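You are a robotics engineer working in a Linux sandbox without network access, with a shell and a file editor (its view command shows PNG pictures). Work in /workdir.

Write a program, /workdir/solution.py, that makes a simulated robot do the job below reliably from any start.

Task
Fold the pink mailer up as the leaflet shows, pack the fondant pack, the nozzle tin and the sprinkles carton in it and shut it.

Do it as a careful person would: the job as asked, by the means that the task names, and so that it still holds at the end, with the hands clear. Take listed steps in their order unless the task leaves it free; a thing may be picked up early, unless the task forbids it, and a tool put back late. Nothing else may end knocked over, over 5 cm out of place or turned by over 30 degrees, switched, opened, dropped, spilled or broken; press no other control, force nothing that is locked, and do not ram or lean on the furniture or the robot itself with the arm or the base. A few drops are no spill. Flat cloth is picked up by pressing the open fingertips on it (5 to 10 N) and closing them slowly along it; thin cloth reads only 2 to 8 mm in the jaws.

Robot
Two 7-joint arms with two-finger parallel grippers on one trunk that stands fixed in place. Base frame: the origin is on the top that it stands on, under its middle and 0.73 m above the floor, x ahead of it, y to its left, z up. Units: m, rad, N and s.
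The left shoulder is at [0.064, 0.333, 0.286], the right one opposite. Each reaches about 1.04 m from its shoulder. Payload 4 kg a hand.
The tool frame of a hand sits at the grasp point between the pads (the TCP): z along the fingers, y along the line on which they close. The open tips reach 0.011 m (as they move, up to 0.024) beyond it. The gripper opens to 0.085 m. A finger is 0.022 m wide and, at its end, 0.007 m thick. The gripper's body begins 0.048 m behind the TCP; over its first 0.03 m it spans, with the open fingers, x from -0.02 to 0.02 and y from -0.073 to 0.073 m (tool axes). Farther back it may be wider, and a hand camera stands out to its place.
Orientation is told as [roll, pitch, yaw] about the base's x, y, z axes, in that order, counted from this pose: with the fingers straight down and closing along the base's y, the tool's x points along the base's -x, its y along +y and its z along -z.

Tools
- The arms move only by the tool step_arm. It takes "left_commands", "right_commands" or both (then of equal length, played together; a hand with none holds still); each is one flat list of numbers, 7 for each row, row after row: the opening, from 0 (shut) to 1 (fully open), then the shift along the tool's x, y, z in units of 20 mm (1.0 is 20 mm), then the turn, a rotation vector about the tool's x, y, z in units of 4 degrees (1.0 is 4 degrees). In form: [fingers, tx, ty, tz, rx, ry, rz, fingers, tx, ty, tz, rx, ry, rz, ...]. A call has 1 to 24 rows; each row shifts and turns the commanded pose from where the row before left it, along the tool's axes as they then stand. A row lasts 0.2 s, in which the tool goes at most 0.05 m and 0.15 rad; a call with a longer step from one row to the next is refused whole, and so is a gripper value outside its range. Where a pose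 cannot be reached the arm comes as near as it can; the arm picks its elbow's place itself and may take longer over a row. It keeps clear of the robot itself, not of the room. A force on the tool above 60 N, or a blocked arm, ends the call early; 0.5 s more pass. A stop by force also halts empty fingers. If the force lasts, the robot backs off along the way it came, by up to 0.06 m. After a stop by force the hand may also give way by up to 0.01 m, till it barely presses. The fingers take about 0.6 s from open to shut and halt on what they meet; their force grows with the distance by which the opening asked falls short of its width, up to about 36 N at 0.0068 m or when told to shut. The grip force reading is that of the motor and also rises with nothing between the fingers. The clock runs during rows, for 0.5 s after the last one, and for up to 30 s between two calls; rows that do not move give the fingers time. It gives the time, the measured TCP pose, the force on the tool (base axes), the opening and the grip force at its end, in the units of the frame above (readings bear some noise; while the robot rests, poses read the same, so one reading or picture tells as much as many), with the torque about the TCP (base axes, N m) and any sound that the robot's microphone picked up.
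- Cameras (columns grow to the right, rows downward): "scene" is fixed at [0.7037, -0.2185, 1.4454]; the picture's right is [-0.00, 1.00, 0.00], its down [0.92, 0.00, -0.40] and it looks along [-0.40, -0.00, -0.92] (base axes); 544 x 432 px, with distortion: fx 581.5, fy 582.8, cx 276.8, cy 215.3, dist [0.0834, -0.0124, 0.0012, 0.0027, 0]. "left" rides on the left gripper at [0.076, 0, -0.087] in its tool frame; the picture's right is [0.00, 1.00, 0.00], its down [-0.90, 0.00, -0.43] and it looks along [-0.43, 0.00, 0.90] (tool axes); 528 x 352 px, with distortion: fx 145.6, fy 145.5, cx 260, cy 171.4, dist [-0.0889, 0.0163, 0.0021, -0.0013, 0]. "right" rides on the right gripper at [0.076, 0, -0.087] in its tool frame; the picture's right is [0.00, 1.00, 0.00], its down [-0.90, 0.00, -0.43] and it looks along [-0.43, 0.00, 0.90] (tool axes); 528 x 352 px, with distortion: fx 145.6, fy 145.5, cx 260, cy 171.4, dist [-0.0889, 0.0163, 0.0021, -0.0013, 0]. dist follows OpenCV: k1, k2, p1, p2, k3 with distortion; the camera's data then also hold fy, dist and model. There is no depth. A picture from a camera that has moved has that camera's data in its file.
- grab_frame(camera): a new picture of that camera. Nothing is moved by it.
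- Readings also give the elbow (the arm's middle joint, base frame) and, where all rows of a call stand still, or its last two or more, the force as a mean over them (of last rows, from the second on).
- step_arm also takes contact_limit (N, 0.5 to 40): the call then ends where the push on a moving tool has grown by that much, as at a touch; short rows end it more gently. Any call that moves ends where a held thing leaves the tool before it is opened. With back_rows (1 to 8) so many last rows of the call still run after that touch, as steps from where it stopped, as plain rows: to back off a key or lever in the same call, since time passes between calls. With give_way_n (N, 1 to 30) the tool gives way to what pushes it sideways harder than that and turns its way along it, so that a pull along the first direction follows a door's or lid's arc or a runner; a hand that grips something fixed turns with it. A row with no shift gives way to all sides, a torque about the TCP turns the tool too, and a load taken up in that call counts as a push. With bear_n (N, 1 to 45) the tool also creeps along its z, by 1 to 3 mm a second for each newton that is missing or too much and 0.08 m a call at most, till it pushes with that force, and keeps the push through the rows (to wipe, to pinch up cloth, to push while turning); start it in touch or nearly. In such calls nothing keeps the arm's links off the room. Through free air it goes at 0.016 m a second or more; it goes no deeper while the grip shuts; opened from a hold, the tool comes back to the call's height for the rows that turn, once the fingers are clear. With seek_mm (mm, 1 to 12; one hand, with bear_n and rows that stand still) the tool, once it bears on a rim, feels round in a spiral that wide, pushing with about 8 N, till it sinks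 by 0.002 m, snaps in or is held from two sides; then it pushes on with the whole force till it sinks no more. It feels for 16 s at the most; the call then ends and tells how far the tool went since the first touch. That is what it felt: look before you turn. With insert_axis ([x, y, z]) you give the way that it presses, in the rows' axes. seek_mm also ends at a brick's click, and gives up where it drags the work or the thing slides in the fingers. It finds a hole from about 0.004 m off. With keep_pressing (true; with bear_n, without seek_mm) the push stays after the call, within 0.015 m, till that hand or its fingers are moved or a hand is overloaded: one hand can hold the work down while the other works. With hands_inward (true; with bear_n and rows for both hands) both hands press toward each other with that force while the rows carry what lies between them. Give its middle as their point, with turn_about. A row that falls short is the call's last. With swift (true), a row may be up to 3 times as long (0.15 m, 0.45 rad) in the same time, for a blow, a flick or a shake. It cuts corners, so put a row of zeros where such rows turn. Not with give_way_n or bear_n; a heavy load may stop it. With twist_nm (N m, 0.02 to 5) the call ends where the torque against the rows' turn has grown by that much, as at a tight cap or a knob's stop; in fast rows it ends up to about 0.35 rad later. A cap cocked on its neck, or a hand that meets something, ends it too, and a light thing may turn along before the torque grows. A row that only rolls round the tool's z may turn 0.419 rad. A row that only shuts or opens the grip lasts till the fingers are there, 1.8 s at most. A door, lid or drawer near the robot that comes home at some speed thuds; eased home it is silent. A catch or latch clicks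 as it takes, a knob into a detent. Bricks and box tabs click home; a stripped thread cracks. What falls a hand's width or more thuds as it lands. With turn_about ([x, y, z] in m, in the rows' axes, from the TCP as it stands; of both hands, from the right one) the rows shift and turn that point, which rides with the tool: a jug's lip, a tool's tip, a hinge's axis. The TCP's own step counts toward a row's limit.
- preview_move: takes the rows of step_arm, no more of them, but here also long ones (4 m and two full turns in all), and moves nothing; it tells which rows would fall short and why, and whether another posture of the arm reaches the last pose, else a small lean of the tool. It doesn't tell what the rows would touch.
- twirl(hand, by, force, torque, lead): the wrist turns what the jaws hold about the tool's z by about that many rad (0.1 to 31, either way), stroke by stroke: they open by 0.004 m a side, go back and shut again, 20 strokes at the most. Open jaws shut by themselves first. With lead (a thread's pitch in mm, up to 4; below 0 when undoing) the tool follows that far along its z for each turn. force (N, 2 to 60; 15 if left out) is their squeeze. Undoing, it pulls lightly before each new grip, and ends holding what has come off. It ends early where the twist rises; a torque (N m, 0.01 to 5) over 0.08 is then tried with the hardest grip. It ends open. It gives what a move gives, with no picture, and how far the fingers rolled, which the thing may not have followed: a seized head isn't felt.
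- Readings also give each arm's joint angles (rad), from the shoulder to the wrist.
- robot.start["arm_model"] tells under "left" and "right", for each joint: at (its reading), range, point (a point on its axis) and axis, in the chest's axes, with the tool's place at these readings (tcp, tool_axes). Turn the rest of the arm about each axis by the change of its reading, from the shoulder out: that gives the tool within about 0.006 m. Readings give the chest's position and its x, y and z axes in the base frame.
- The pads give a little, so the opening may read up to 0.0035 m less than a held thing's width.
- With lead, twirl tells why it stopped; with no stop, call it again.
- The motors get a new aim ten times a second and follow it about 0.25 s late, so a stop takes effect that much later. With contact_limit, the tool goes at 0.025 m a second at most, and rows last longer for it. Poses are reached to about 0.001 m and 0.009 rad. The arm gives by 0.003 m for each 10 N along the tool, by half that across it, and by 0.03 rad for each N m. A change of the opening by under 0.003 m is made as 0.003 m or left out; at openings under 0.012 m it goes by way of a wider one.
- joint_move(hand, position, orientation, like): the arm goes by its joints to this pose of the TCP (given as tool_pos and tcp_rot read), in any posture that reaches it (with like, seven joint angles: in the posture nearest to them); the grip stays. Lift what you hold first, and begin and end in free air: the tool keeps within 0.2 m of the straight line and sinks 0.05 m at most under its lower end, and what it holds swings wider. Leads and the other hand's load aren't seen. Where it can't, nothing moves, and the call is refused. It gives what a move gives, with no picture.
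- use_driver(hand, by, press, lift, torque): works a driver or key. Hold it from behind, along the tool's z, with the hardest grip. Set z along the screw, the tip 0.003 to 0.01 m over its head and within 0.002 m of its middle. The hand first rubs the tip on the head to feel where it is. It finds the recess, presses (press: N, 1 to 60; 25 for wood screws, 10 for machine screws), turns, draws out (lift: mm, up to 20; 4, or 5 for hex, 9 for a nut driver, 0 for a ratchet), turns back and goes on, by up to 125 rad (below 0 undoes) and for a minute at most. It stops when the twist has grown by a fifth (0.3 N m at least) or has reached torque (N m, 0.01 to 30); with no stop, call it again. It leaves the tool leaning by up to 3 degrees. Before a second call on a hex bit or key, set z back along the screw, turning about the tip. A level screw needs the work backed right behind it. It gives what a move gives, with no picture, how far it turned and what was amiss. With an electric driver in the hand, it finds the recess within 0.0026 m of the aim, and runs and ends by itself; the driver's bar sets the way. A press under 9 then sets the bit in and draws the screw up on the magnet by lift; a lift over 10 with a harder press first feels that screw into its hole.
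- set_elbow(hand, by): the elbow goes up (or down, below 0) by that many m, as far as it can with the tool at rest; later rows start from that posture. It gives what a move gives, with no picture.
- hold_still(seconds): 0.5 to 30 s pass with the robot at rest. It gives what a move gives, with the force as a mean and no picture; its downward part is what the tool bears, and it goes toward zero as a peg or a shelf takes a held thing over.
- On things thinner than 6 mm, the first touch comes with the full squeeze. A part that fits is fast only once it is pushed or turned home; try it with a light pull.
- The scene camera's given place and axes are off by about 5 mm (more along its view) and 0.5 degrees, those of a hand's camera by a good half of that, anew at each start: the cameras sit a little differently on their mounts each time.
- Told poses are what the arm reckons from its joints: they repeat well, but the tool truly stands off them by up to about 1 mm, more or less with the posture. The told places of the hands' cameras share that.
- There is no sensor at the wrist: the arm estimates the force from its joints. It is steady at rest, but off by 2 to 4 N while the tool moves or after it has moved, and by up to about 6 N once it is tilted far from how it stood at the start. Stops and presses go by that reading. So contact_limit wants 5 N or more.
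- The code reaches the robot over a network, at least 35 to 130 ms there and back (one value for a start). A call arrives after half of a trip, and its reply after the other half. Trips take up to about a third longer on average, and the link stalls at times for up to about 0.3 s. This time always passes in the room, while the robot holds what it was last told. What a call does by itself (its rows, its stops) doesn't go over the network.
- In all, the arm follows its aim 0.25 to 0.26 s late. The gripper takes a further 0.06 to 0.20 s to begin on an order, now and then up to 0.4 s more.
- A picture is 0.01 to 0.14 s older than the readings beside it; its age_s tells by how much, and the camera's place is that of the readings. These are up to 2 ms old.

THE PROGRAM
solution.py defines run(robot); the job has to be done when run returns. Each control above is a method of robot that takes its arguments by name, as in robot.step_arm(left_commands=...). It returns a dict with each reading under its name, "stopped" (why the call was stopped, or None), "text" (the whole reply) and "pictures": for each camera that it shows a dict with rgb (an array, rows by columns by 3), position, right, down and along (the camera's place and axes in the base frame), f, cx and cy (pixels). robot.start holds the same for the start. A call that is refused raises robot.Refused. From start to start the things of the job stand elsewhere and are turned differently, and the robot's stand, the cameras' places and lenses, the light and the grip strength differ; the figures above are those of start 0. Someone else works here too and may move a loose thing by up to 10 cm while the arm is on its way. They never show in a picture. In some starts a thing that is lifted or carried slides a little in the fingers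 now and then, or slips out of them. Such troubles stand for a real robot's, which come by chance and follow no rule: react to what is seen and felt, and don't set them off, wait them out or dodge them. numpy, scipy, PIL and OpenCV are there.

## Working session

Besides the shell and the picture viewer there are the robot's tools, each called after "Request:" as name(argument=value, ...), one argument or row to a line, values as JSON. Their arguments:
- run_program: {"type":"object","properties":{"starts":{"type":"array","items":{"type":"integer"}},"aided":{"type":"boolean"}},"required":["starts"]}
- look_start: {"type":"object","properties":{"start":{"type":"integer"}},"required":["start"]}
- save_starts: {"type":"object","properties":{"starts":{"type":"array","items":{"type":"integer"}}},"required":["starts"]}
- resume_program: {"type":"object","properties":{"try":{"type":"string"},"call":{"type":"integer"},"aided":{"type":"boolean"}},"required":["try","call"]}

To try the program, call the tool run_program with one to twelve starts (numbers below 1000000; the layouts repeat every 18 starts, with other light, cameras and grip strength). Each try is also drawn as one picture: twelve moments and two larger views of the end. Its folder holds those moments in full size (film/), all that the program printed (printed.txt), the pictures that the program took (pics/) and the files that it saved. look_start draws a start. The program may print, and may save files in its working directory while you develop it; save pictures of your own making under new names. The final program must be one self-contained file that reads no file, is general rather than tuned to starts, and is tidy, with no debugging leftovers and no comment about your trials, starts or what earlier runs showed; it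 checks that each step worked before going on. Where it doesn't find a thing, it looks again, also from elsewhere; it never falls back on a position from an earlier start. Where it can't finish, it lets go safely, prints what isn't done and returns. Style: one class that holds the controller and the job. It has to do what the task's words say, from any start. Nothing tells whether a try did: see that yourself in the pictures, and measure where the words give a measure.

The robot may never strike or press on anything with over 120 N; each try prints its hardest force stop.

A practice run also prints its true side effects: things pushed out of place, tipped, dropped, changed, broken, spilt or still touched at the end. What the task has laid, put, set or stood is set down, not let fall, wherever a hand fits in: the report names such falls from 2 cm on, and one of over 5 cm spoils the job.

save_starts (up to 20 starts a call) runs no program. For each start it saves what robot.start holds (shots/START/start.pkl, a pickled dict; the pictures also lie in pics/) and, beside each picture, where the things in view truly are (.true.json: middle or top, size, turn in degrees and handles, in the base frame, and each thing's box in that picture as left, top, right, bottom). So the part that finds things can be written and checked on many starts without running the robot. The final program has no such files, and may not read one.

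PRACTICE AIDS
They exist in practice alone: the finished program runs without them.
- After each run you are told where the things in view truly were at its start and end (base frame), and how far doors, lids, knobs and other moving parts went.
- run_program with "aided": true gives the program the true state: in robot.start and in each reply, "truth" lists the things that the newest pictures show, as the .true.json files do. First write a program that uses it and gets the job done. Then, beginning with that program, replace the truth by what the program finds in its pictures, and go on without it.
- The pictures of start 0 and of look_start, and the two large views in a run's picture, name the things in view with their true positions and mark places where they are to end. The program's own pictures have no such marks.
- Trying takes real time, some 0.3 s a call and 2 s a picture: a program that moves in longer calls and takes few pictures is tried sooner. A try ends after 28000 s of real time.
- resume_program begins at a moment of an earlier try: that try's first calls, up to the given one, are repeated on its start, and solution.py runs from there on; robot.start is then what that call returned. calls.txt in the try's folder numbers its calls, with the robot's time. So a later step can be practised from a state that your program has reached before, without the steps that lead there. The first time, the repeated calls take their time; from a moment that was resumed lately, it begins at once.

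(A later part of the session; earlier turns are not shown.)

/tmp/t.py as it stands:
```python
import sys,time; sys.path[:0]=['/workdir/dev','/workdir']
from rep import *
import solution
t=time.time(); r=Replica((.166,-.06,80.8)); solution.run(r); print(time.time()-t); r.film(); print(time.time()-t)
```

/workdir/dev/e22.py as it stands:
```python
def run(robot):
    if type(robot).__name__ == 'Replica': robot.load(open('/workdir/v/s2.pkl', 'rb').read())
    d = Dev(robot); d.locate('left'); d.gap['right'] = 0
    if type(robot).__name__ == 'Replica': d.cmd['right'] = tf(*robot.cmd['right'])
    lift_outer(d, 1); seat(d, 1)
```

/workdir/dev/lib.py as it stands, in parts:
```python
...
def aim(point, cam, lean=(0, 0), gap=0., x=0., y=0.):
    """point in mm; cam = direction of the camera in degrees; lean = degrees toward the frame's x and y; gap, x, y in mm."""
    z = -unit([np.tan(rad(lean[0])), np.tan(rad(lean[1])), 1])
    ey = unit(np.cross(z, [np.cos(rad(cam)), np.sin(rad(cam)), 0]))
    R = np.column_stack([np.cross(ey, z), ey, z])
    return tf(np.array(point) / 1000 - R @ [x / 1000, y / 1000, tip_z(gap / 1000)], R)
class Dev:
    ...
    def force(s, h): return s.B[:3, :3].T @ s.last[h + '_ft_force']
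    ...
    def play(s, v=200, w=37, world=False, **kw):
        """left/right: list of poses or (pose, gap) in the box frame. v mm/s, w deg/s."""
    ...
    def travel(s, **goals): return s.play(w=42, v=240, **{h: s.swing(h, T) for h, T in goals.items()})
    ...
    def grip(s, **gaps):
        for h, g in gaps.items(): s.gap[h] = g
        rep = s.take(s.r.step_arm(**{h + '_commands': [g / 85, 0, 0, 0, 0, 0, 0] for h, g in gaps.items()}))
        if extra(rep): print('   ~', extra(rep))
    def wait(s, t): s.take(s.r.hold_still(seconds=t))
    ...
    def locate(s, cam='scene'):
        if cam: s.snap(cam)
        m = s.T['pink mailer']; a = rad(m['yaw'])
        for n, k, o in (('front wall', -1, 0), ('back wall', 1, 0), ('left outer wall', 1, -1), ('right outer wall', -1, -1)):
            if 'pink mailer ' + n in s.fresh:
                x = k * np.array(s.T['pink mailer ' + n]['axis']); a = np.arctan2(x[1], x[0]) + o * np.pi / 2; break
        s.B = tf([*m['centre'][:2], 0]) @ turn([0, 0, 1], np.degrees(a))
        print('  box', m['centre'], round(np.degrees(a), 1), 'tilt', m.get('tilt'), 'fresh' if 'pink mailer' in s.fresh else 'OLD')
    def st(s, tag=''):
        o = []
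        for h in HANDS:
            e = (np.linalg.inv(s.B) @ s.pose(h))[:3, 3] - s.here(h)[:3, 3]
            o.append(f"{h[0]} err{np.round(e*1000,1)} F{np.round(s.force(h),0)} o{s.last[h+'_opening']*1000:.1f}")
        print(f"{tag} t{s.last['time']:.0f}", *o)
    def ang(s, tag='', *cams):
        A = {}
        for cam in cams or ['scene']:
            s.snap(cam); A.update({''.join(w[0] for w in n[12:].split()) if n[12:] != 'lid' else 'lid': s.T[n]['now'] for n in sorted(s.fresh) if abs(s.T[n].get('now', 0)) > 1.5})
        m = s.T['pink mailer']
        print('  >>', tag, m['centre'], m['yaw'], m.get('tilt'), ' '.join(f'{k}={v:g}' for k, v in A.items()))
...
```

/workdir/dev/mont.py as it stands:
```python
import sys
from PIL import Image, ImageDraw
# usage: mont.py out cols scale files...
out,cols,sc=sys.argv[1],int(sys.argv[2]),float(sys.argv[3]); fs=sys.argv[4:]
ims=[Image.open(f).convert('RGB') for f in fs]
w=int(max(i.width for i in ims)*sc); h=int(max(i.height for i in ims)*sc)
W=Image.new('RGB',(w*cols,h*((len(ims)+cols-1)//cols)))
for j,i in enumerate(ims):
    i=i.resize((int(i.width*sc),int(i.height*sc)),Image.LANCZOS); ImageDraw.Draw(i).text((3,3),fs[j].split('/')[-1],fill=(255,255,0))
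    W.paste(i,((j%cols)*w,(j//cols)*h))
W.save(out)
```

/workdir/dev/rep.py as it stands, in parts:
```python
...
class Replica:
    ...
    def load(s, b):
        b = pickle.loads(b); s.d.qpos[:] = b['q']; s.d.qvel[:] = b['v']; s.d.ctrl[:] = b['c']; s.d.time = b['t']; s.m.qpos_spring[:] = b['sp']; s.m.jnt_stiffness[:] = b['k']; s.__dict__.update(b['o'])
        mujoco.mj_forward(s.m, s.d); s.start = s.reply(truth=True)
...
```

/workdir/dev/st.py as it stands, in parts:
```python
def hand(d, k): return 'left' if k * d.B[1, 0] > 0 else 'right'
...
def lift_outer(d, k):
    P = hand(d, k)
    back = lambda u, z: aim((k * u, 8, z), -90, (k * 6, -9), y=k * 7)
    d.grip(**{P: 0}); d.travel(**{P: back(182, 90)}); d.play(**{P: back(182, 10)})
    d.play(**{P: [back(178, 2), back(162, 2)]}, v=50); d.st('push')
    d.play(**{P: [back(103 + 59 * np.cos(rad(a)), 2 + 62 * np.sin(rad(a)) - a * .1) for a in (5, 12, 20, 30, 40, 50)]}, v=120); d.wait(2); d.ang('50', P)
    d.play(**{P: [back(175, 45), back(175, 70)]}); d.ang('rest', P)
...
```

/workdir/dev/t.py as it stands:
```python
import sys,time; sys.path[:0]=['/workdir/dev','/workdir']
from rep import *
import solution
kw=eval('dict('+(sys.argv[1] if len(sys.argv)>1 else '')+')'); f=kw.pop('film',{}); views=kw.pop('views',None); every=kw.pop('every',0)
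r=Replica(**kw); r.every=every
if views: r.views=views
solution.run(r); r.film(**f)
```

View /workdir/v/m.png

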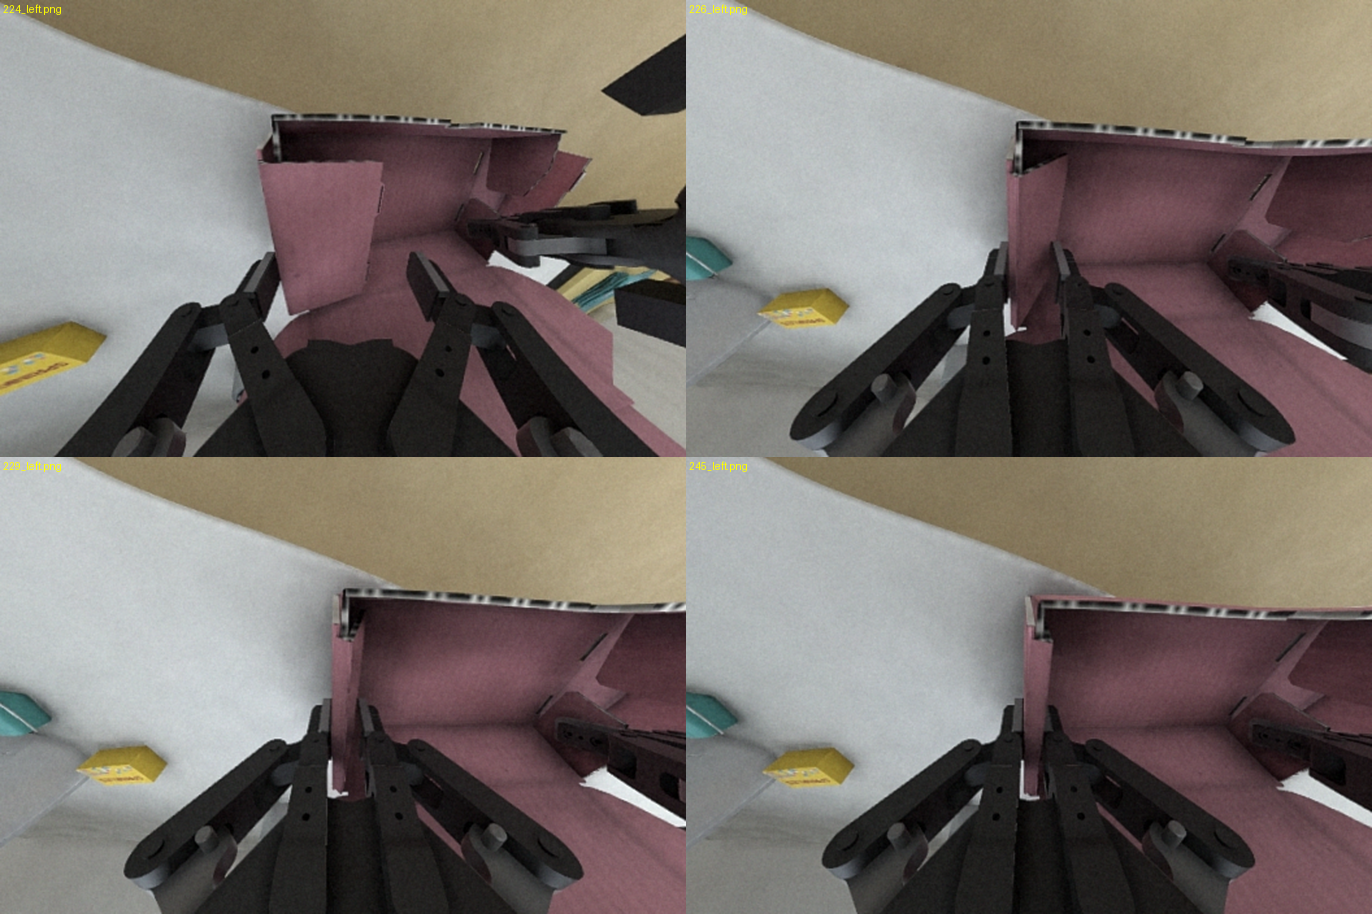

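```bash
cd /workdir
cat >> dev/st.py <<'E'
def seat(d, k):
    P = hand(d, k); name = 'pink mailer ' + ('right' if k > 0 else 'left')
    pad = lambda u, z, gap, lean, v=8, fore=-9: (aim((k * u, v, z), -90, (k * lean, fore), gap=gap, y=-k * gap / 2), gap)
    d.grip(**{P: 85}); d.travel(**{P: pad(180, 80, 85, 20)[0]})
    d.play(**{P: [pad(180, 10, 85, 25)]}); d.ang('behind', P)
    d.play(**{P: [pad(160, 14, 85, 25), pad(144, 28, 85, 22), pad(128, 42, 85, 18), pad(104.5, 53, 85, 15)]}, v=100); d.st('caught'); d.ang('caught', P)
    d.play(**{P: [pad(104.5, 53, 65, 15), pad(104.5, 53, 45, 15), pad(104.5, 42, 40, 8), pad(104.5, 36, 32, 0)]}, v=60); d.st('down'); d.ang('down', P)
    d.play(**{P: [pad(104.5, 34, 24, 0), pad(104.5, 32, 18, 0, 15, -20), pad(104.5, 28, 14, 0, 25, -36)]}, v=60); d.grip(**{P: 14}); d.st('lean'); d.ang('lean', P)
    for z in (20, 16, 12, 9, 6, 3, 1):
        d.play(**{P: pad(104.5, z, 14, 0, 25, -36)}, v=30); d.wait(1.5); d.st('seat'); d.ang('seat', P)
        if d.force(P)[2] > 45 or d.T[name + ' wall top']['now'] > 86: break
    d.grip(**{P: 0}); d.wait(1.5); d.st('squeeze'); d.ang('squeeze', P)
    d.grip(**{P: 22}); d.play(**{P: pad(110, 25, 22, 0, 25, -36)}, v=60); d.ang('free', P)
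E
cat dev/lib.py dev/st.py dev/e22.py > solution.py; time python3 dev/t.py "pose=(.305,0,90),views=[(-90,10,.35),(0,10,.45)],film=dict(cols=5,most=15)" 2>&1 | cut -c1-230 | tail -42
```

```text
      contacts: L back ear/R pad1 18, L back ear/R pad-1 23, L coupler1/R inner wall 1, L follower1/R inner wall 1, L pad-1/R inner wall 6, L pad-1/R wall top 6 ['left wrist x 0.40', 'left wrist x 0.43']
  >> 50 [0.3138, -0.0716, 0.0015] 109.8 0.0 bw=87.4 fw=77.9 lbe=90.5 lfe=83.1 liw=79 llw=-1.9 lwt=17.1 rbe=86.8 rfe=83.4 riw=79.4 row=49.1 rwt=18.5 tf=1.6
      contacts: L back ear/R pad1 23, L back ear/R pad-1 13, L pad-1/R wall top 3 
  >> rest [0.314, -0.0714, 0.0015] 109.6 0.0 bw=87.4 fw=77.9 lbe=90.6 lfe=83.1 liw=78.9 llw=-1.9 lwt=17.1 rbe=86.8 rfe=83.4 riw=77.9 row=18.5 rwt=17.7 tf=1.6
      contacts: L back ear/R pad1 10, L back ear/R pad-1 10, L pad1/R back ear 4 ['left wrist near shoulder 0.23 ']
  >> behind [0.314, -0.0713, 0.0015] 109.6 0.0 bw=87.6 fw=77.8 lbe=90.6 lfe=83.1 liw=78.9 llw=-1.9 lwt=17.2 rbe=87.1 rfe=83.4 riw=77.9 row=19.2 rwt=17.6
caught t152 l err[ 1.4 -0.4 -0.4] F[ 3. -1. -1.] o85.3 r err[-1.6  0.3  1.7] F[-3.  1.  6.] o2.7
      contacts: L pad1/R back ear 4, L back ear/R pad1 31, L back ear/R pad-1 17, L pad-1/R wall top 3, L pad-1/R outer wall 3 ['left wrist near shoulder 0.24 ', 'left wrist near shoulder 0.25 ']
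  >> caught [0.3153, -0.0722, 0.0025] 109.1 0.6 bw=87.4 fw=77.8 lbe=91.2 lfe=83 liw=78.9 llw=-1.7 lwt=17 rbe=89.5 rfe=88.7 riw=79.3 row=85.5 rwt=17.2 tf=1.6
down t154 l err[ 0.3 -0.1  0.8] F[ 1. -0.  3.] o32.7 r err[-0.8  0.5  1.6] F[-2.  1.  5.] o2.8
      contacts: L back ear/R pad1 17, L back ear/R pad-1 20, L pad-1/R outer wall 11, L pad1/R inner wall 4 
  >> down [0.3154, -0.072, 0.0015] 108.9 0.0 bw=87.5 fw=77.9 lbe=91.4 lfe=83.2 liw=79 llw=-1.8 lwt=17.1 rbe=89.7 rfe=89.4 riw=114.8 row=87.8 rwt=27.7 tf=1.7
lean t157 l err[ 0.1 -1.2  1.3] F[ 0. -2.  4.] o15.8 r err[-0.6  0.6  1.7] F[-1.  1.  6.] o2.8
      contacts: L back ear/R pad1 11, L back ear/R pad-1 15, L pad1/R inner wall 9, L pad-1/R outer wall 11 ['left wrist x 0.42', 'left wrist x 0.44']
  >> lean [0.3102, -0.0708, 0.0015] 111.5 0.0 bw=87.4 fw=78 lbe=88.7 lfe=83.2 liw=79 llw=-1.8 lwt=17 rbe=90.2 rfe=90 riw=128.3 row=90.1 rwt=41 tf=2.2
seat t159 l err[ 0.4 -0.2  1.5] F[ 1. -0.  5.] o15.6 r err[-0.4  0.4  1.6] F[-1.  1.  5.] o2.8
      contacts: L back ear/R pad1 9, L back ear/R pad-1 9, L pad-1/R outer wall 9, L pad1/R inner wall 5 ['left wrist x 0.44']
  >> seat [0.3101, -0.0706, 0.0015] 111.5 0.0 bw=87.5 fw=78.3 lbe=88.7 lfe=83.1 liw=78.9 llw=-1.8 lwt=17 rbe=90.2 rfe=90 riw=127.1 row=90.1 rwt=44.4 tf=2
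seat t161 l err[ 0.4 -0.3  2.7] F[ 1. -1.  9.] o15.5 r err[-0.4  0.2  1.6] F[-1.  0.  5.] o2.8
      contacts: L back ear/R pad1 17, L back ear/R pad-1 11, L pad-1/R outer wall 6, L pad1/R inner wall 4, L palm/R wall top 5 ['left wrist x 0.44']
  >> seat [0.3103, -0.0706, 0.0015] 111.5 0.0 bw=87.5 fw=78.7 lbe=88.7 lfe=82.9 liw=78.9 llw=-1.6 lwt=17.1 rbe=90 rfe=90 riw=126.7 row=90.1 rwt=45.4 tf=1.8
seat t164 l err[ 0.4 -0.8  5.8] F[ 1. -2. 19.] o15.5 r err[-0.5  0.1  1.7] F[-1.  0.  6.] o2.8
      contacts: L back ear/R pad1 10, L back ear/R pad-1 10, L pad-1/R outer wall 6, L palm/R wall top 15, L pad1/R inner wall 3 ['left wrist x 0.44']
  >> seat [0.3105, -0.0706, 0.0015] 111.5 0.0 bw=87.4 fw=78.8 lbe=88.7 lfe=82.6 liw=78.8 lwt=17.1 rbe=90.4 rfe=90.1 riw=124.9 row=90.1 rwt=47.6 tf=1.7
seat t166 l err[ 0.3 -1.1  8.2] F[ 1. -2. 27.] o15.6 r err[-0.5  0.1  1.7] F[-1.  0.  6.] o2.8
      contacts: L back ear/R pad1 10, L back ear/R pad-1 9, L pad-1/R outer wall 6, L palm/R wall top 23, L pad1/R inner wall 3 ['left wrist x 0.44']
  >> seat [0.3105, -0.0706, 0.0015] 111.5 0.0 bw=87.3 fw=78.9 lbe=88.7 lfe=82.5 liw=78.8 lwt=17.2 rbe=90.3 rfe=90.1 riw=123 row=90 rwt=49.7 tf=1.7
seat t168 l err[ 0.3 -1.3 10.4] F[ 1. -3. 34.] o15.9 r err[-0.6  0.1  1.8] F[-1.  0.  6.] o2.8
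      contacts: L back ear/R pad1 9, L back ear/R pad-1 9, L pad-1/R outer wall 8, L palm/R wall top 30, L pad1/R inner wall 2 ['left wrist x 0.44']
  >> seat [0.3106, -0.0706, 0.0015] 111.5 0.0 bw=87.3 fw=78.9 lbe=88.7 lfe=82.3 liw=78.8 lwt=17.2 rbe=90 rfe=89.9 riw=118.8 row=89.8 rwt=54.1 tf=1.7
seat t170 l err[ 0.3 -1.5 12.5] F[ 1. -3. 41.] o16.4 r err[-0.6 -0.   1.8] F[-1. -0.  6.] o2.8
      contacts: L back ear/R pad1 10, L back ear/R pad-1 9, L pad-1/R outer wall 10, L palm/R wall top 36, L pad1/R inner wall 2 ['left wrist x 0.44']
  >> seat [0.3106, -0.0706, 0.0015] 111.5 0.0 bw=87.2 fw=79 lbe=88.7 lfe=82.2 liw=78.8 lwt=17.2 rbe=89.9 rfe=89.8 riw=112.2 rlw=-1.6 row=89.3 rwt=61 tf=1.7
seat t172 l err[ 0.4 -1.5 13.7] F[ 1. -3. 45.] o16.7 r err[-0.6 -0.2  1.8] F[-1. -0.  6.] o2.8
      contacts: L back ear/R pad1 9, L back ear/R pad-1 9, L pad-1/R outer wall 9, L palm/R wall top 39, L pad1/R inner wall 1 ['left wrist x 0.44']
  >> seat [0.3107, -0.0706, 0.0015] 111.6 0.0 bw=87.2 fw=79 lbe=88.7 lfe=82 liw=78.8 lwt=17.2 rbe=89.9 rfe=89.7 riw=106.1 rlw=-1.6 row=89.1 rwt=67.3 tf=1.8
squeeze t175 l err[ 3.4  0.8 14.1] F[ 7.  2. 47.] o8.9 r err[-0.8  0.8  1.5] F[-2.  2.  5.] o2.8
      contacts: L back ear/R pad1 10, L back ear/R pad-1 10, L pad-1/R outer wall 46, L palm/R wall top 47, L pad1/R inner wall 28 ['left wrist x 0.44']
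  >> squeeze [0.3091, -0.071, 0.0015] 111.9 0.0 bw=88.1 fw=77.6 lbe=88.4 lfe=83.1 liw=78.6 llw=-1.9 low=1.6 lwt=17 lid=-2.5 rbe=89.9 rfe=90 riw=116.2 rlw=-2.3 row=89.9 rwt=64.1 tf=2.2
   ~ ['click']
      contacts: L back ear/R pad1 16, L back ear/R pad-1 12, L pad-1/R outer wall 23, L palm/R wall top 40, L pad1/R inner wall 17 ['left wrist x 0.44']
  >> free [0.3094, -0.0709, 0.0015] 111.7 0.0 bw=88.4 fw=80.3 lbe=88.4 lfe=83.1 liw=78.9 lwt=17.1 rbe=90 rfe=90 riw=90 row=90 rwt=89.7
real	0m10.547s
user	0m10.415s
sys	0m0.159s
```

View /workdir/v/r.png

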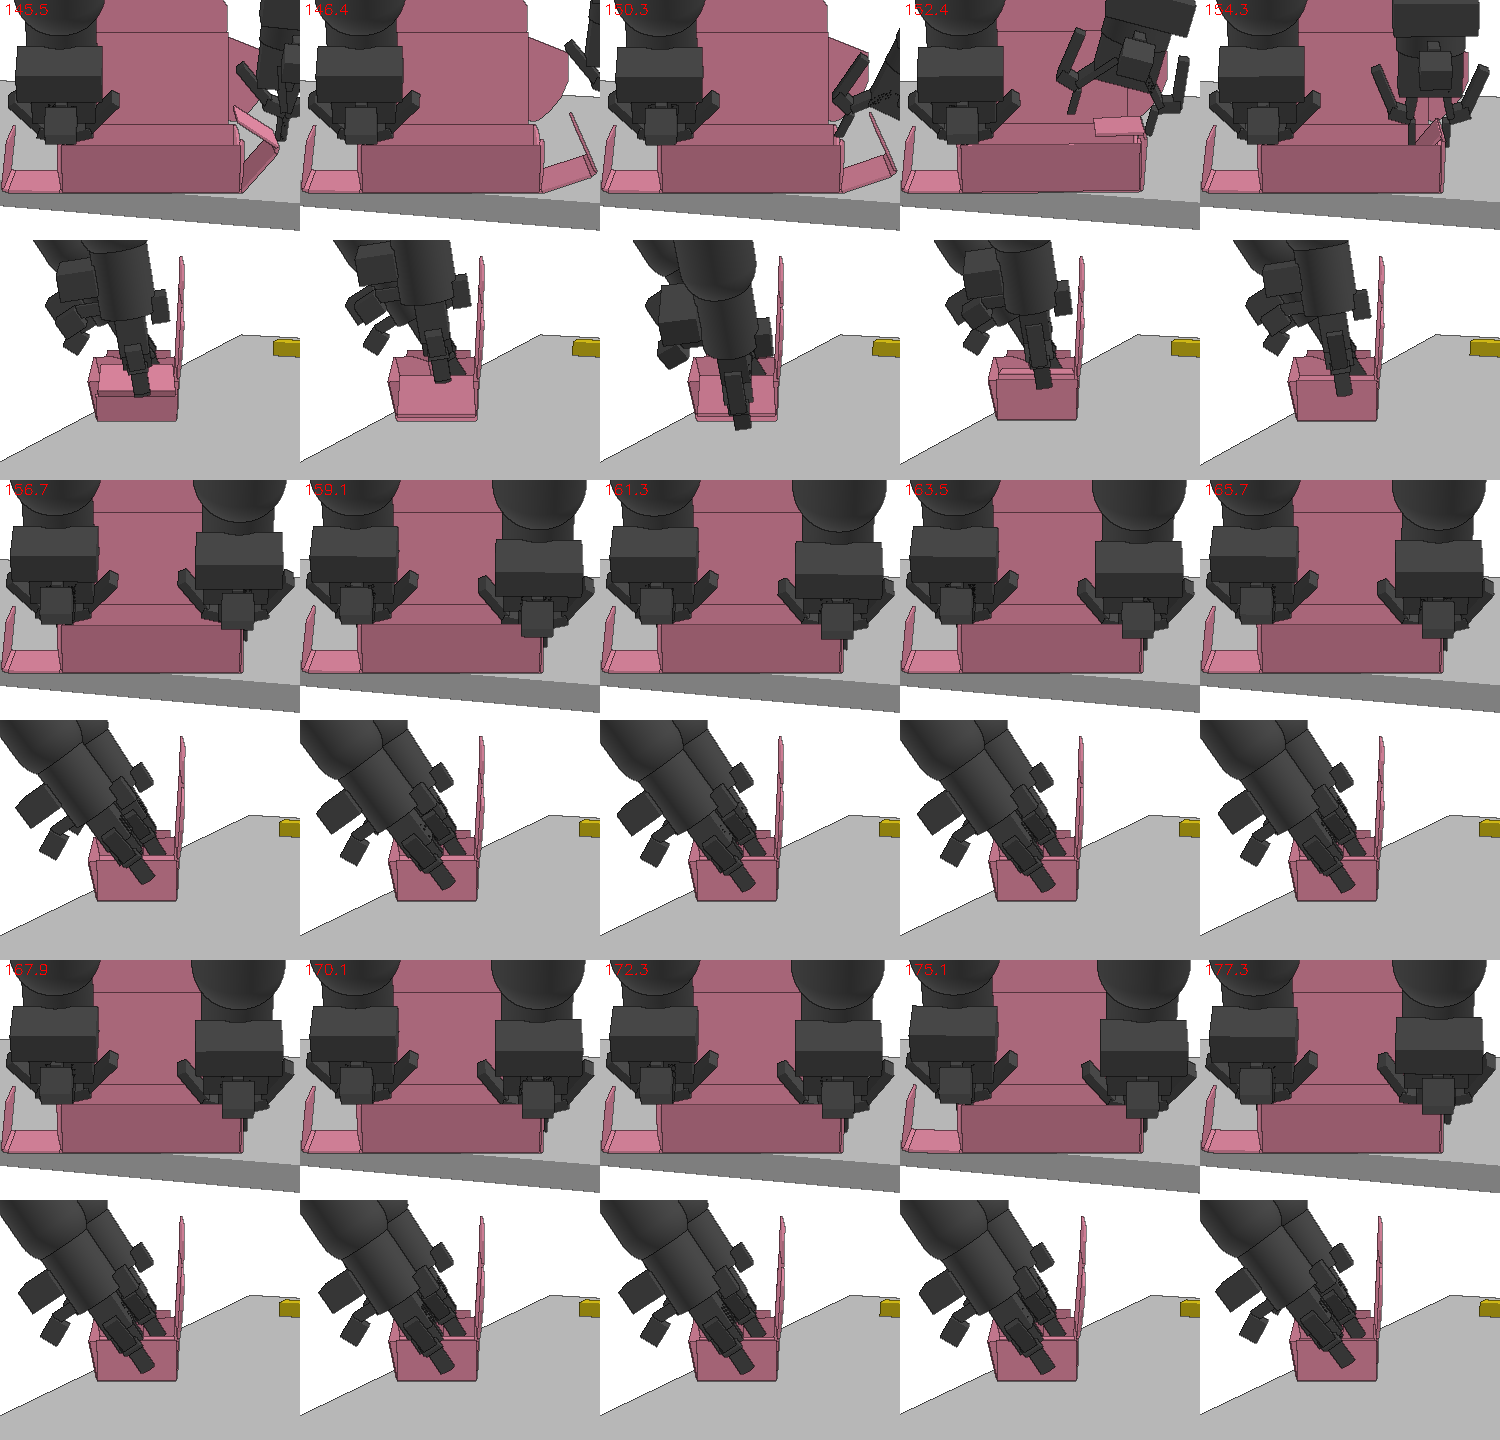

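```bash
cd /workdir && cat >> dev/st.py <<'E'
def push_outer(d, k):
    P = hand(d, k)
    back = lambda u, z: aim((k * u, 8, z), -90, (k * 8, -9), y=k * 7)
    d.play(**{P: [back(178, 6), back(158, 8), back(142, 20), back(125, 32), back(106, 38)]}, v=120); d.wait(2.5); d.st('outer'); d.ang('outer', P)
    d.play(**{P: [back(155, 36), back(160, 95)]}); d.ang('outer rest', P)
def seat(d, k):
    P = hand(d, k); name = 'pink mailer ' + ('right' if k > 0 else 'left')
    pad = lambda u, z, gap, lean, v=8, fore=-9: (aim((k * u, v, z), -90, (k * lean, fore), gap=gap, y=-k * gap / 2), gap)
    d.grip(**{P: 85}); d.play(**{P: [pad(156, 90, 85, 15), pad(156, 34, 85, 15)]})
    d.play(**{P: [pad(130, 42, 85, 15), pad(104.5, 53, 85, 15)]}, v=100); d.st('caught'); d.ang('caught', P)
    d.play(**{P: [pad(104.5, 53, 65, 15), pad(104.5, 53, 45, 15), pad(104.5, 42, 40, 8), pad(104.5, 36, 32, 0)]}, v=60); d.st('down'); d.ang('down', P)
    d.play(**{P: [pad(104.5, 34, 24, 0), pad(105, 32, 18, 0, 15, -20), pad(106, 28, 15, 0, 25, -36)]}, v=60); d.grip(**{P: 15}); d.st('lean'); d.ang('lean', P)
    for z, u, g in ((20, 106, 15), (15, 106, 15), (11, 106, 18), (8, 106, 18), (5, 106, 18), (3, 106, 18), (1, 106, 18)):
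        d.play(**{P: pad(u, z, g, 0, 25, -36)}, v=30); d.wait(1.5); d.st('seat'); d.ang('seat', P)
        if d.force(P)[2] > 42 or d.T[name + ' wall top']['now'] > 86: break
    for g in (0, 0, 22):
        d.grip(**{P: g}); d.wait(1.5); d.st('squeeze'); d.ang('squeeze', P)
    d.play(**{P: pad(110, 25, 22, 0, 25, -36)}, v=60); d.ang('free', P)
E
cat > dev/e23.py <<'E'
def run(robot):
    rep = type(robot).__name__ == 'Replica'
    if rep: robot.load(open('/workdir/v/s2.pkl', 'rb').read())
    d = Dev(robot); d.locate('left'); d.gap['right'] = 0
    if rep: lift_outer(d, 1)
    push_outer(d, 1); seat(d, 1)
E
cat dev/lib.py dev/st.py dev/e23.py > solution.py; time python3 dev/t.py "pose=(.305,0,90),views=[(-90,10,.35),(0,10,.45)],film=dict(cols=5,most=15)" 2>&1 | cut -c1-200 | grep -v contacts | tail -32; sed -n 178,182p runs/025_start8/calls.txt
```

```text
  >> rest [0.314, -0.0714, 0.0015] 109.6 0.0 bw=87.4 fw=77.9 lbe=90.6 lfe=83.1 liw=78.9 llw=-1.9 lwt=17.1 rbe=86.8 rfe=83.4 riw=77.9 row=18.5 rwt=17.7 tf=1.6
outer t151 l err[ 1.  -0.2 -0. ] F[ 2. -0. -0.] o0.0 r err[-0.6  0.3 -0.1] F[-2.  1.  5.] o2.7
  >> outer [0.3147, -0.0716, 0.0017] 109.3 0.1 bw=87.4 fw=77.9 lbe=90.9 lfe=83.1 liw=78.9 llw=-1.9 lwt=17.1 rbe=89.1 rfe=87.7 riw=78.9 row=81.8 rwt=17.4 tf=1.6
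  >> outer rest [0.3149, -0.0716, 0.0015] 109.2 0.0 bw=87.4 fw=77.9 lbe=91 lfe=83.1 liw=78.8 llw=-1.9 lwt=17.2 rbe=88.2 rfe=85.3 riw=77.9 row=43.1 rwt=17.6
caught t156 l err[ 1.1 -0.3 -0.2] F[ 2. -1. -1.] o85.3 r err[-0.9  0.2 -0. ] F[-2.  0.  6.] o2.7
  >> caught [0.3157, -0.072, 0.0021] 108.9 0.3 bw=87.4 fw=77.8 lbe=91.4 lfe=82.8 liw=78.4 llw=-1.7 lwt=17 rbe=89.6 rfe=89 riw=78.8 row=86.3 rwt=17.3
down t158 l err[ 0.2 -0.   0.8] F[ 0. -0.  3.] o32.7 r err[-0.6  0.4 -0.1] F[-2.  1.  5.] o2.8
  >> down [0.3158, -0.072, 0.0015] 108.7 0.0 bw=87.5 fw=77.9 lbe=91.6 lfe=82.9 liw=78.7 llw=-1.8 lwt=17.2 rbe=89.7 rfe=89.4 riw=114.9 row=87.8 rwt=27.7 tf=1.7
lean t160 l err[-0.5 -0.8  1.1] F[-1. -2.  4.] o16.5 r err[-0.   0.4 -0. ] F[-1.  1.  6.] o2.8
  >> lean [0.3095, -0.0704, 0.0015] 111.8 0.0 bw=87.4 fw=78 lbe=88.4 lfe=82.8 liw=78.9 llw=-1.8 lwt=17 rbe=90.4 rfe=90 riw=128.2 rlw=-1.6 row=90.1 rwt=40.3 tf=2.1
seat t163 l err[-0.2 -0.1  1.3] F[-0. -0.  4.] o16.3 r err[ 0.1  0.3 -0.1] F[-0.  1.  5.] o2.8
  >> seat [0.3094, -0.0702, 0.0015] 111.8 0.0 bw=87.5 fw=78.1 lbe=88.3 lfe=82.7 liw=78.8 llw=-1.7 lwt=17.1 rbe=90.1 rfe=90 riw=127.5 row=90.1 rwt=43.4 tf=2
seat t165 l err[-0.2 -0.4  3.5] F[-0. -1. 11.] o16.3 r err[ 0.1  0.2 -0.1] F[-0.  0.  5.] o2.8
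  >> seat [0.3096, -0.0701, 0.0015] 111.8 0.0 bw=87.5 fw=78.3 lbe=88.3 lfe=82.5 liw=78.7 llw=-1.6 lwt=17.1 rbe=90.4 rfe=90 riw=126.3 row=90.1 rwt=45.2 tf=1.8
seat t167 l err[ 0.6 -0.9  6.3] F[ 1. -2. 21.] o18.3 r err[ 0.1  0.1 -0.1] F[-0.  0.  5.] o2.8
  >> seat [0.3097, -0.0701, 0.0015] 111.8 0.0 bw=87.5 fw=78.4 lbe=88.3 lfe=82.4 liw=78.7 lwt=17.2 rbe=90.3 rfe=90.2 riw=119.3 row=90.1 rwt=51 tf=1.7
seat t169 l err[ 0.1 -1.1  8.4] F[ 0. -2. 28.] o18.5 r err[ 0.1  0.  -0. ] F[-0.  0.  6.] o2.7
  >> seat [0.3097, -0.0701, 0.0015] 111.8 0.0 bw=87.4 fw=78.5 lbe=88.3 lfe=82.3 liw=78.8 lwt=17.2 rbe=90.4 rfe=90.3 riw=113.4 row=90 rwt=56.9 tf=1.7
seat t172 l err[-0.1 -1.3 10.6] F[-0. -3. 35.] o19.1 r err[0. 0. 0.] F[-0.  0.  6.] o2.8
  >> seat [0.3097, -0.0701, 0.0015] 111.8 0.0 bw=87.4 fw=78.7 lbe=88.3 lfe=82.2 liw=78.8 lwt=17.3 rbe=90 rfe=90.4 riw=107.7 row=89.9 rwt=62.6 tf=1.7
seat t174 l err[ 0.1 -1.4 11.8] F[ 0. -3. 39.] o19.3 r err[-0.  0.  0.] F[-0.  0.  6.] o2.8
  >> seat [0.3098, -0.0702, 0.0015] 111.9 0.0 bw=87.4 fw=78.8 lbe=88.3 lfe=82.1 liw=78.8 lwt=17.2 rbe=89.9 rfe=89.9 riw=102.1 rlw=-1.6 row=89.5 rwt=68.6 tf=1.8
seat t176 l err[ 0.3 -1.4 12.9] F[ 1. -3. 42.] o19.5 r err[-0.  -0.1  0. ] F[-1. -0.  6.] o2.8
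  >> seat [0.3098, -0.0702, 0.0015] 111.9 0.0 bw=87.4 fw=79 lbe=88.3 lfe=82 liw=78.8 lwt=17.2 rbe=89.9 rfe=89.7 riw=95.1 rlw=-1.6 row=88.9 rwt=75.9 tf=1.8
   ~ ['click']
squeeze t179 l err[ 3.8 -1.  11.5] F[ 8. -2. 38.] o9.5 r err[-0.6  0.2 -0.1] F[-2.  0.  6.] o2.8
  >> squeeze [0.3097, -0.0708, 0.0015] 111.9 0.0 bw=87.6 fw=79.5 lbe=88.4 lfe=82.8 liw=78.7 lwt=17.1 rbe=90 rfe=90 riw=91 rlw=-1.7 row=89.9 rwt=90 tf=1.9
squeeze t181 l err[ 3.8 -0.8 11.5] F[ 8. -2. 38.] o9.5 r err[-0.6  0.3 -0.1] F[-2.  1.  5.] o2.8
  >> squeeze [0.3096, -0.0709, 0.0015] 111.9 0.0 bw=87.7 fw=79.5 lbe=88.4 lfe=82.9 liw=78.7 lwt=17.1 rbe=90 rfe=90 riw=91 rlw=-1.8 row=89.9 rwt=90 tf=1.9
squeeze t184 l err[ 3.4 -0.8 11.4] F[ 7. -2. 37.] o22.0 r err[-0.6  0.3 -0.1] F[-2.  1.  5.] o2.8
  >> squeeze [0.3095, -0.071, 0.0015] 111.9 0.0 bw=87.8 fw=79.7 lbe=88.4 lfe=82.8 liw=78.6 lwt=17.2 rbe=90.9 rfe=90 riw=89.9 rlw=-1.6 row=90.1 rwt=89.9 tf=1.8
  >> free [0.3096, -0.0708, 0.0015] 111.8 0.0 bw=87.8 fw=79.8 lbe=88.4 lfe=82.8 liw=78.6 lwt=17.2 rbe=90.6 rfe=90 riw=90 rlw=-1.6 row=90 rwt=89.4 tf=1.8
178 252.3 s grab_frame
179 253.4 s step_arm
180 253.6 s grab_frame
181 254.8 s step_arm
182 257.9 s step_arm
real	0m10.465s
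user	0m10.417s
sys	0m0.137s
```

Request:
resume_program(
  try="025_start8",
  call=180,
  aided=true,
)

```text
start 8: the program ran to its end; ended at 306 s after 47 calls; force stops 0; side effects: kit box left back ear is still touched; kit box right inner is still touched; picture: runs/026_start8/film.png
truly, at the start (base frame, m): pink mailer middle [0.166, -0.06, 0.002], turned 81.0 degrees; fondant pack middle [0.187, -0.383, 0.012], turned 0.0 degrees; pink mailer inside top [0.162, -0.059, 0.003], turned 81.0 degrees; nozzle tin middle [0.157, 0.322, 0.011], turned 93.0 degrees; sprinkles carton middle [0.091, 0.226, 0.013], turned 119.0 degrees; pink mailer right front ear middle [0.269, 0.049, 0.002], turned to -0.0 degrees (shut 90.0, open 0.0); pink mailer left front ear middle [0.228, -0.197, 0.002], turned to -0.0 degrees (shut 90.0, open 0.0); pink mailer right inner wall middle [0.198, 0.134, 0.002], turned to 0.0 degrees (shut 90.0, open 0.0); pink mailer right wall top middle [0.193, 0.103, 0.002], turned to 0.0 degrees (shut 90.0, open 0.0); pink mailer front wall middle [0.25, -0.074, 0.002], turned to 0.0 degrees (shut 90.0, open 0.0); pink mailer right outer wall middle [0.188, 0.071, 0.002], turned to -0.0 degrees (shut 90.0, open 0.0); pink mailer left outer wall middle [0.144, -0.191, 0.002], turned to -0.0 degrees (shut 90.0, open 0.0); pink mailer left wall top middle [0.139, -0.222, 0.002], turned to 0.0 degrees (shut 90.0, open 0.0); pink mailer left inner wall middle [0.134, -0.254, 0.002], turned to 0.0 degrees (shut 90.0, open 0.0); pink mailer right back ear middle [0.103, 0.077, 0.002], turned to 0.0 degrees (shut 90.0, open 0.0)
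truly, at the end (base frame, m): pink mailer middle [0.317, -0.069, 0.002], turned 110.0 degrees; fondant pack middle [0.187, -0.383, 0.012], turned 0.0 degrees; pink mailer inside top [0.313, -0.07, 0.003], turned 110.0 degrees; nozzle tin middle [0.157, 0.322, 0.011], turned 93.0 degrees; sprinkles carton middle [0.091, 0.226, 0.013], turned 119.0 degrees; pink mailer right inner wall middle [0.285, 0.017, 0.037], turned to 120.7 degrees (shut 90.0, open 0.0); pink mailer left back ear middle [0.319, -0.174, 0.031], turned to 89.9 degrees (shut 90.0, open 0.0); pink mailer right outer wall middle [0.281, 0.028, 0.031], turned to 90.1 degrees (shut 90.0, open 0.0); pink mailer right wall top middle [0.282, 0.026, 0.062], turned to 44.7 degrees (shut 90.0, open 0.0); pink mailer right back ear middle [0.25, 0.013, 0.032], turned to 89.6 degrees (shut 90.0, open 0.0); pink mailer right front ear middle [0.316, 0.037, 0.033], turned to 89.6 degrees (shut 90.0, open 0.0); pink mailer left outer wall middle [0.362, -0.193, 0.002], turned to 0.6 degrees (shut 90.0, open 0.0); pink mailer left front ear middle [0.386, -0.152, 0.033], turned to 85.4 degrees (shut 90.0, open 0.0); pink mailer left inner wall middle [0.373, -0.222, 0.031], turned to 88.5 degrees (shut 90.0, open 0.0); pink mailer left wall top middle [0.374, -0.224, 0.003], turned to 10.2 degrees (shut 90.0, open 0.0); pink mailer left lid wing middle [0.294, -0.198, 0.115], turned to 0.2 degrees (shut 90.0, open 0.0)
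truly, parts that move: pink mailer right front ear turns from 90 (shut) to 0 (open) degrees: -0 at the start, -0 to 90.4 on the way, 89.6 at the end; pink mailer left front ear turns from 90 (shut) to 0 (open) degrees: -0 at the start, -0 to 85.5 on the way, 85.4 at the end; pink mailer right inner wall turns from 90 (shut) to 0 (open) degrees: 0 at the start, 0 to 125.7 on the way, 120.7 at the end; pink mailer right wall top turns from 90 (shut) to 0 (open) degrees: 0 at the start, 0 to 59.7 on the way, 44.7 at the end; pink mailer front wall turns from 90 (shut) to 0 (open) degrees: 0 at the start, 0 to 0 on the way, 0 at the end; pink mailer right outer wall turns from 90 (shut) to 0 (open) degrees: -0 at the start, -0 to 90.5 on the way, 90.1 at the end; pink mailer left outer wall turns from 90 (shut) to 0 (open) degrees: -0 at the start, -0 to 0.7 on the way, 0.6 at the end; pink mailer left wall top turns from 90 (shut) to 0 (open) degrees: 0 at the start, 0 to 10.3 on the way, 10.2 at the end
[-1.6 -4.   7.3] F[ 0. -6. 15.] o18.7 r err[ 0.3 -0.5 -0.3] F[-2.  0.  6.] o2.7
  >> lean [0.317, -0.069, 0.002] 110.0 0 lbe=89.9 lfe=85.4 liw=88.5 lwt=10.3 rbe=89.8 rfe=89.8 riw=123.3 row=90.3 rwt=38.1
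seat t274 l err[-0.5 -1.   3.3] F[-1. -1.  6.] o16.3 r err[ 0.3 -0.5 -0.3] F[-2.  0.  6.] o2.7
  >> seat [0.317, -0.069, 0.002] 110.0 0 lbe=89.9 lfe=85.4 liw=88.5 lwt=10.3 rbe=90 rfe=89.9 riw=122.7 row=90.4 rwt=47.1
seat t277 l err[-0.5  0.1  2.1] F[ 0. -0.  4.] o16.0 r err[ 0.3 -0.5 -0.3] F[-2.  0.  6.] o2.7
  >> seat [0.317, -0.069, 0.002] 110.0 0 lbe=89.9 lfe=85.4 liw=88.5 lwt=10.3 rbe=90 rfe=89.9 riw=122.1 row=90.4 rwt=49.4
seat t281 l err[-0.4  0.4  1.9] F[-2.  0.  3.] o19.0 r err[ 0.3 -0.5 -0.3] F[-2.  0.  6.] o2.7
  >> seat [0.317, -0.069, 0.002] 110.0 0 lbe=89.9 lfe=85.4 liw=88.5 lwt=10.2 rbe=90.1 rfe=89.9 riw=123.4 row=90.4 rwt=44.7
seat t284 l err[-0.2  0.2  4.6] F[-0.  0. 10.] o18.7 r err[ 0.3 -0.5 -0.3] F[-2.  0.  6.] o2.7
  >> seat [0.317, -0.069, 0.002] 110.0 0 lbe=89.9 lfe=85.4 liw=88.5 lwt=10.2 rbe=90.1 rfe=89.9 riw=122.8 row=90.4 rwt=45.7
seat t287 l err[-0.3 -0.3  6.8] F[ 1.  1. 17.] o18.7 r err[ 0.3 -0.5 -0.3] F[-2.  0.  6.] o2.7
  >> seat [0.317, -0.069, 0.002] 110.0 0 lbe=89.9 lfe=85.4 liw=88.5 lwt=10.2 rbe=90.1 rfe=90 riw=121.9 row=90.4 rwt=46.9
seat t290 l err[-0.3 -0.4  8.5] F[ 3. -1. 21.] o18.7 r err[ 0.3 -0.4 -0.3] F[-2.  0.  6.] o2.7
  >> seat [0.317, -0.069, 0.002] 110.0 0 lbe=89.9 lfe=85.4 liw=88.5 lwt=10.2 rbe=90.2 rfe=90.1 riw=121 row=90.4 rwt=47.9
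seat t293 l err[-0.5 -0.6 10.3] F[ 3. -0. 24.] o18.7 r err[ 0.3 -0.4 -0.3] F[-2.  0.  6.] o2.7
  >> seat [0.317, -0.069, 0.002] 110.0 0 lbe=89.9 lfe=85.4 liw=88.5 lwt=10.2 rbe=90.5 rfe=90.2 riw=120 row=90.5 rwt=49
squeeze t298 l err[ 3.5 -0.3 10. ] F[10. -1. 24.] o9.5 r err[-0.  -0.6 -0.4] F[-3. -0.  6.] o2.7
  >> squeeze [0.317, -0.07, 0.002] 110.0 0 lbe=89.9 lfe=85.4 liw=88.5 lwt=10.2 rbe=89.9 rfe=90 riw=120.5 row=90.4 rwt=59
squeeze t301 l err[ 3.5 -0.3 10. ] F[10. -1. 24.] o9.5 r err[-0.2 -0.7 -0.3] F[-3. -0.  6.] o2.7
  >> squeeze [0.317, -0.07, 0.002] 110.0 0 lbe=89.9 lfe=85.4 liw=88.5 lwt=10.2 rbe=89.9 rfe=90 riw=119.8 row=90.4 rwt=59.7
squeeze t305 l err[ 3.8 -0.8 10.4] F[ 1. -1.  2.] o21.8 r err[ 0.2 -0.6 -0.3] F[-2. -0.  6.] o2.7
  >> squeeze [0.317, -0.069, 0.002] 110.0 0 lbe=90 lfe=85.4 liw=88.5 lwt=10.2 rbe=90.6 rfe=90.4 riw=117.3 row=90.5 rwt=55.2
  >> free [0.317, -0.069, 0.002] 110.0 0 lbe=89.9 lfe=85.4 liw=88.5 lwt=10.2 rbe=89.6 rfe=89.6 riw=120.7 row=90.1 rwt=44.7
```

```bash
cd /workdir && head -12 runs/026_start8/printed.txt | cut -c1-200; ls runs/026_start8/pics/*.png | tr '\n' ' '; P=runs/026_start8/pics; F=($(ls $P/*left.png)); python3 dev/mont.py v/m.png 2 1.3 ${F[5]} ${F[8]} ${F[12]} ${F[14]}
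```

```text
  box [0.319, -0.07, 0.002] 109.3 tilt 0 fresh
outer t259 l err[-0.2  0.6  0.8] F[ 0. -1. -1.] o0.0 r err[-0.9  0.2 -0.1] F[-4.  0.  6.] o3.1
  >> outer [0.323, -0.072, 0.002] 107.0 0 lbe=93.4 lfe=85.4 liw=88.6 lwt=10.3 rbe=89.8 rfe=89.9 riw=88.5 row=90.3 rwt=10.1
  >> outer rest [0.323, -0.072, 0.002] 107.0 0 bw=85.3 lbe=93.5 lfe=85.4 liw=88.6 lwt=10.3 riw=88.5 row=48.7 rwt=10.1
caught t265 l err[-0.1  0.6  0.2] F[-1. -0.  1.] o85.3 r err[-0.1  0.1 -0.1] F[-3.  0.  6.] o3.1
  >> caught [0.324, -0.071, 0.003] 106.0 1 lbe=93.9 lfe=85.4 liw=88.6 lwt=10.3 rbe=89.1 rfe=88.8 riw=88.5 row=87.4 rwt=10.1
down t267 l err[-0.5  0.1  1.1] F[-2.  1.  1.] o32.0 r err[-0.2 -0.  -0.2] F[-3.  0.  6.] o2.7
  >> down [0.325, -0.072, 0.002] 106.0 0 lbe=94.1 lfe=85.4 liw=88.6 lwt=10.3 rbe=89.6 rfe=89.6 riw=125.7 row=90 rwt=14.2
lean t271 l err[-1.6 -4.   7.3] F[ 0. -6. 15.] o18.7 r err[ 0.3 -0.5 -0.3] F[-2.  0.  6.] o2.7
  >> lean [0.317, -0.069, 0.002] 110.0 0 lbe=89.9 lfe=85.4 liw=88.5 lwt=10.3 rbe=89.8 rfe=89.8 riw=123.3 row=90.3 rwt=38.1
seat t274 l err[-0.5 -1.   3.3] F[-1. -1.  6.] o16.3 r err[ 0.3 -0.5 -0.3] F[-2.  0.  6.] o2.7
  >> seat [0.317, -0.069, 0.002] 110.0 0 lbe=89.9 lfe=85.4 liw=88.5 lwt=10.3 rbe=90 rfe=89.9 riw=122.7 row=90.4 rwt=47.1
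runs/026_start8/pics/221_left.png runs/026_start8/pics/222_left.png runs/026_start8/pics/226_left.png runs/026_start8/pics/228_left.png runs/026_start8/pics/232_left.png runs/026_start8/pics/234_left.png runs/026_start8/pics/238_left.png runs/026_start8/pics/241_left.png runs/026_start8/pics/244_left.png runs/026_start8/pics/247_left.png runs/026_start8/pics/251_left.png runs/026_start8/pics/254_left.png runs/026_start8/pics/257_left.png runs/026_start8/pics/260_left.png runs/026_start8/pics/263_left.png runs/026_start8/pics/267_left.png runs/026_start8/pics/270_left.png runs/026_start8/pics/272_left.png 
```

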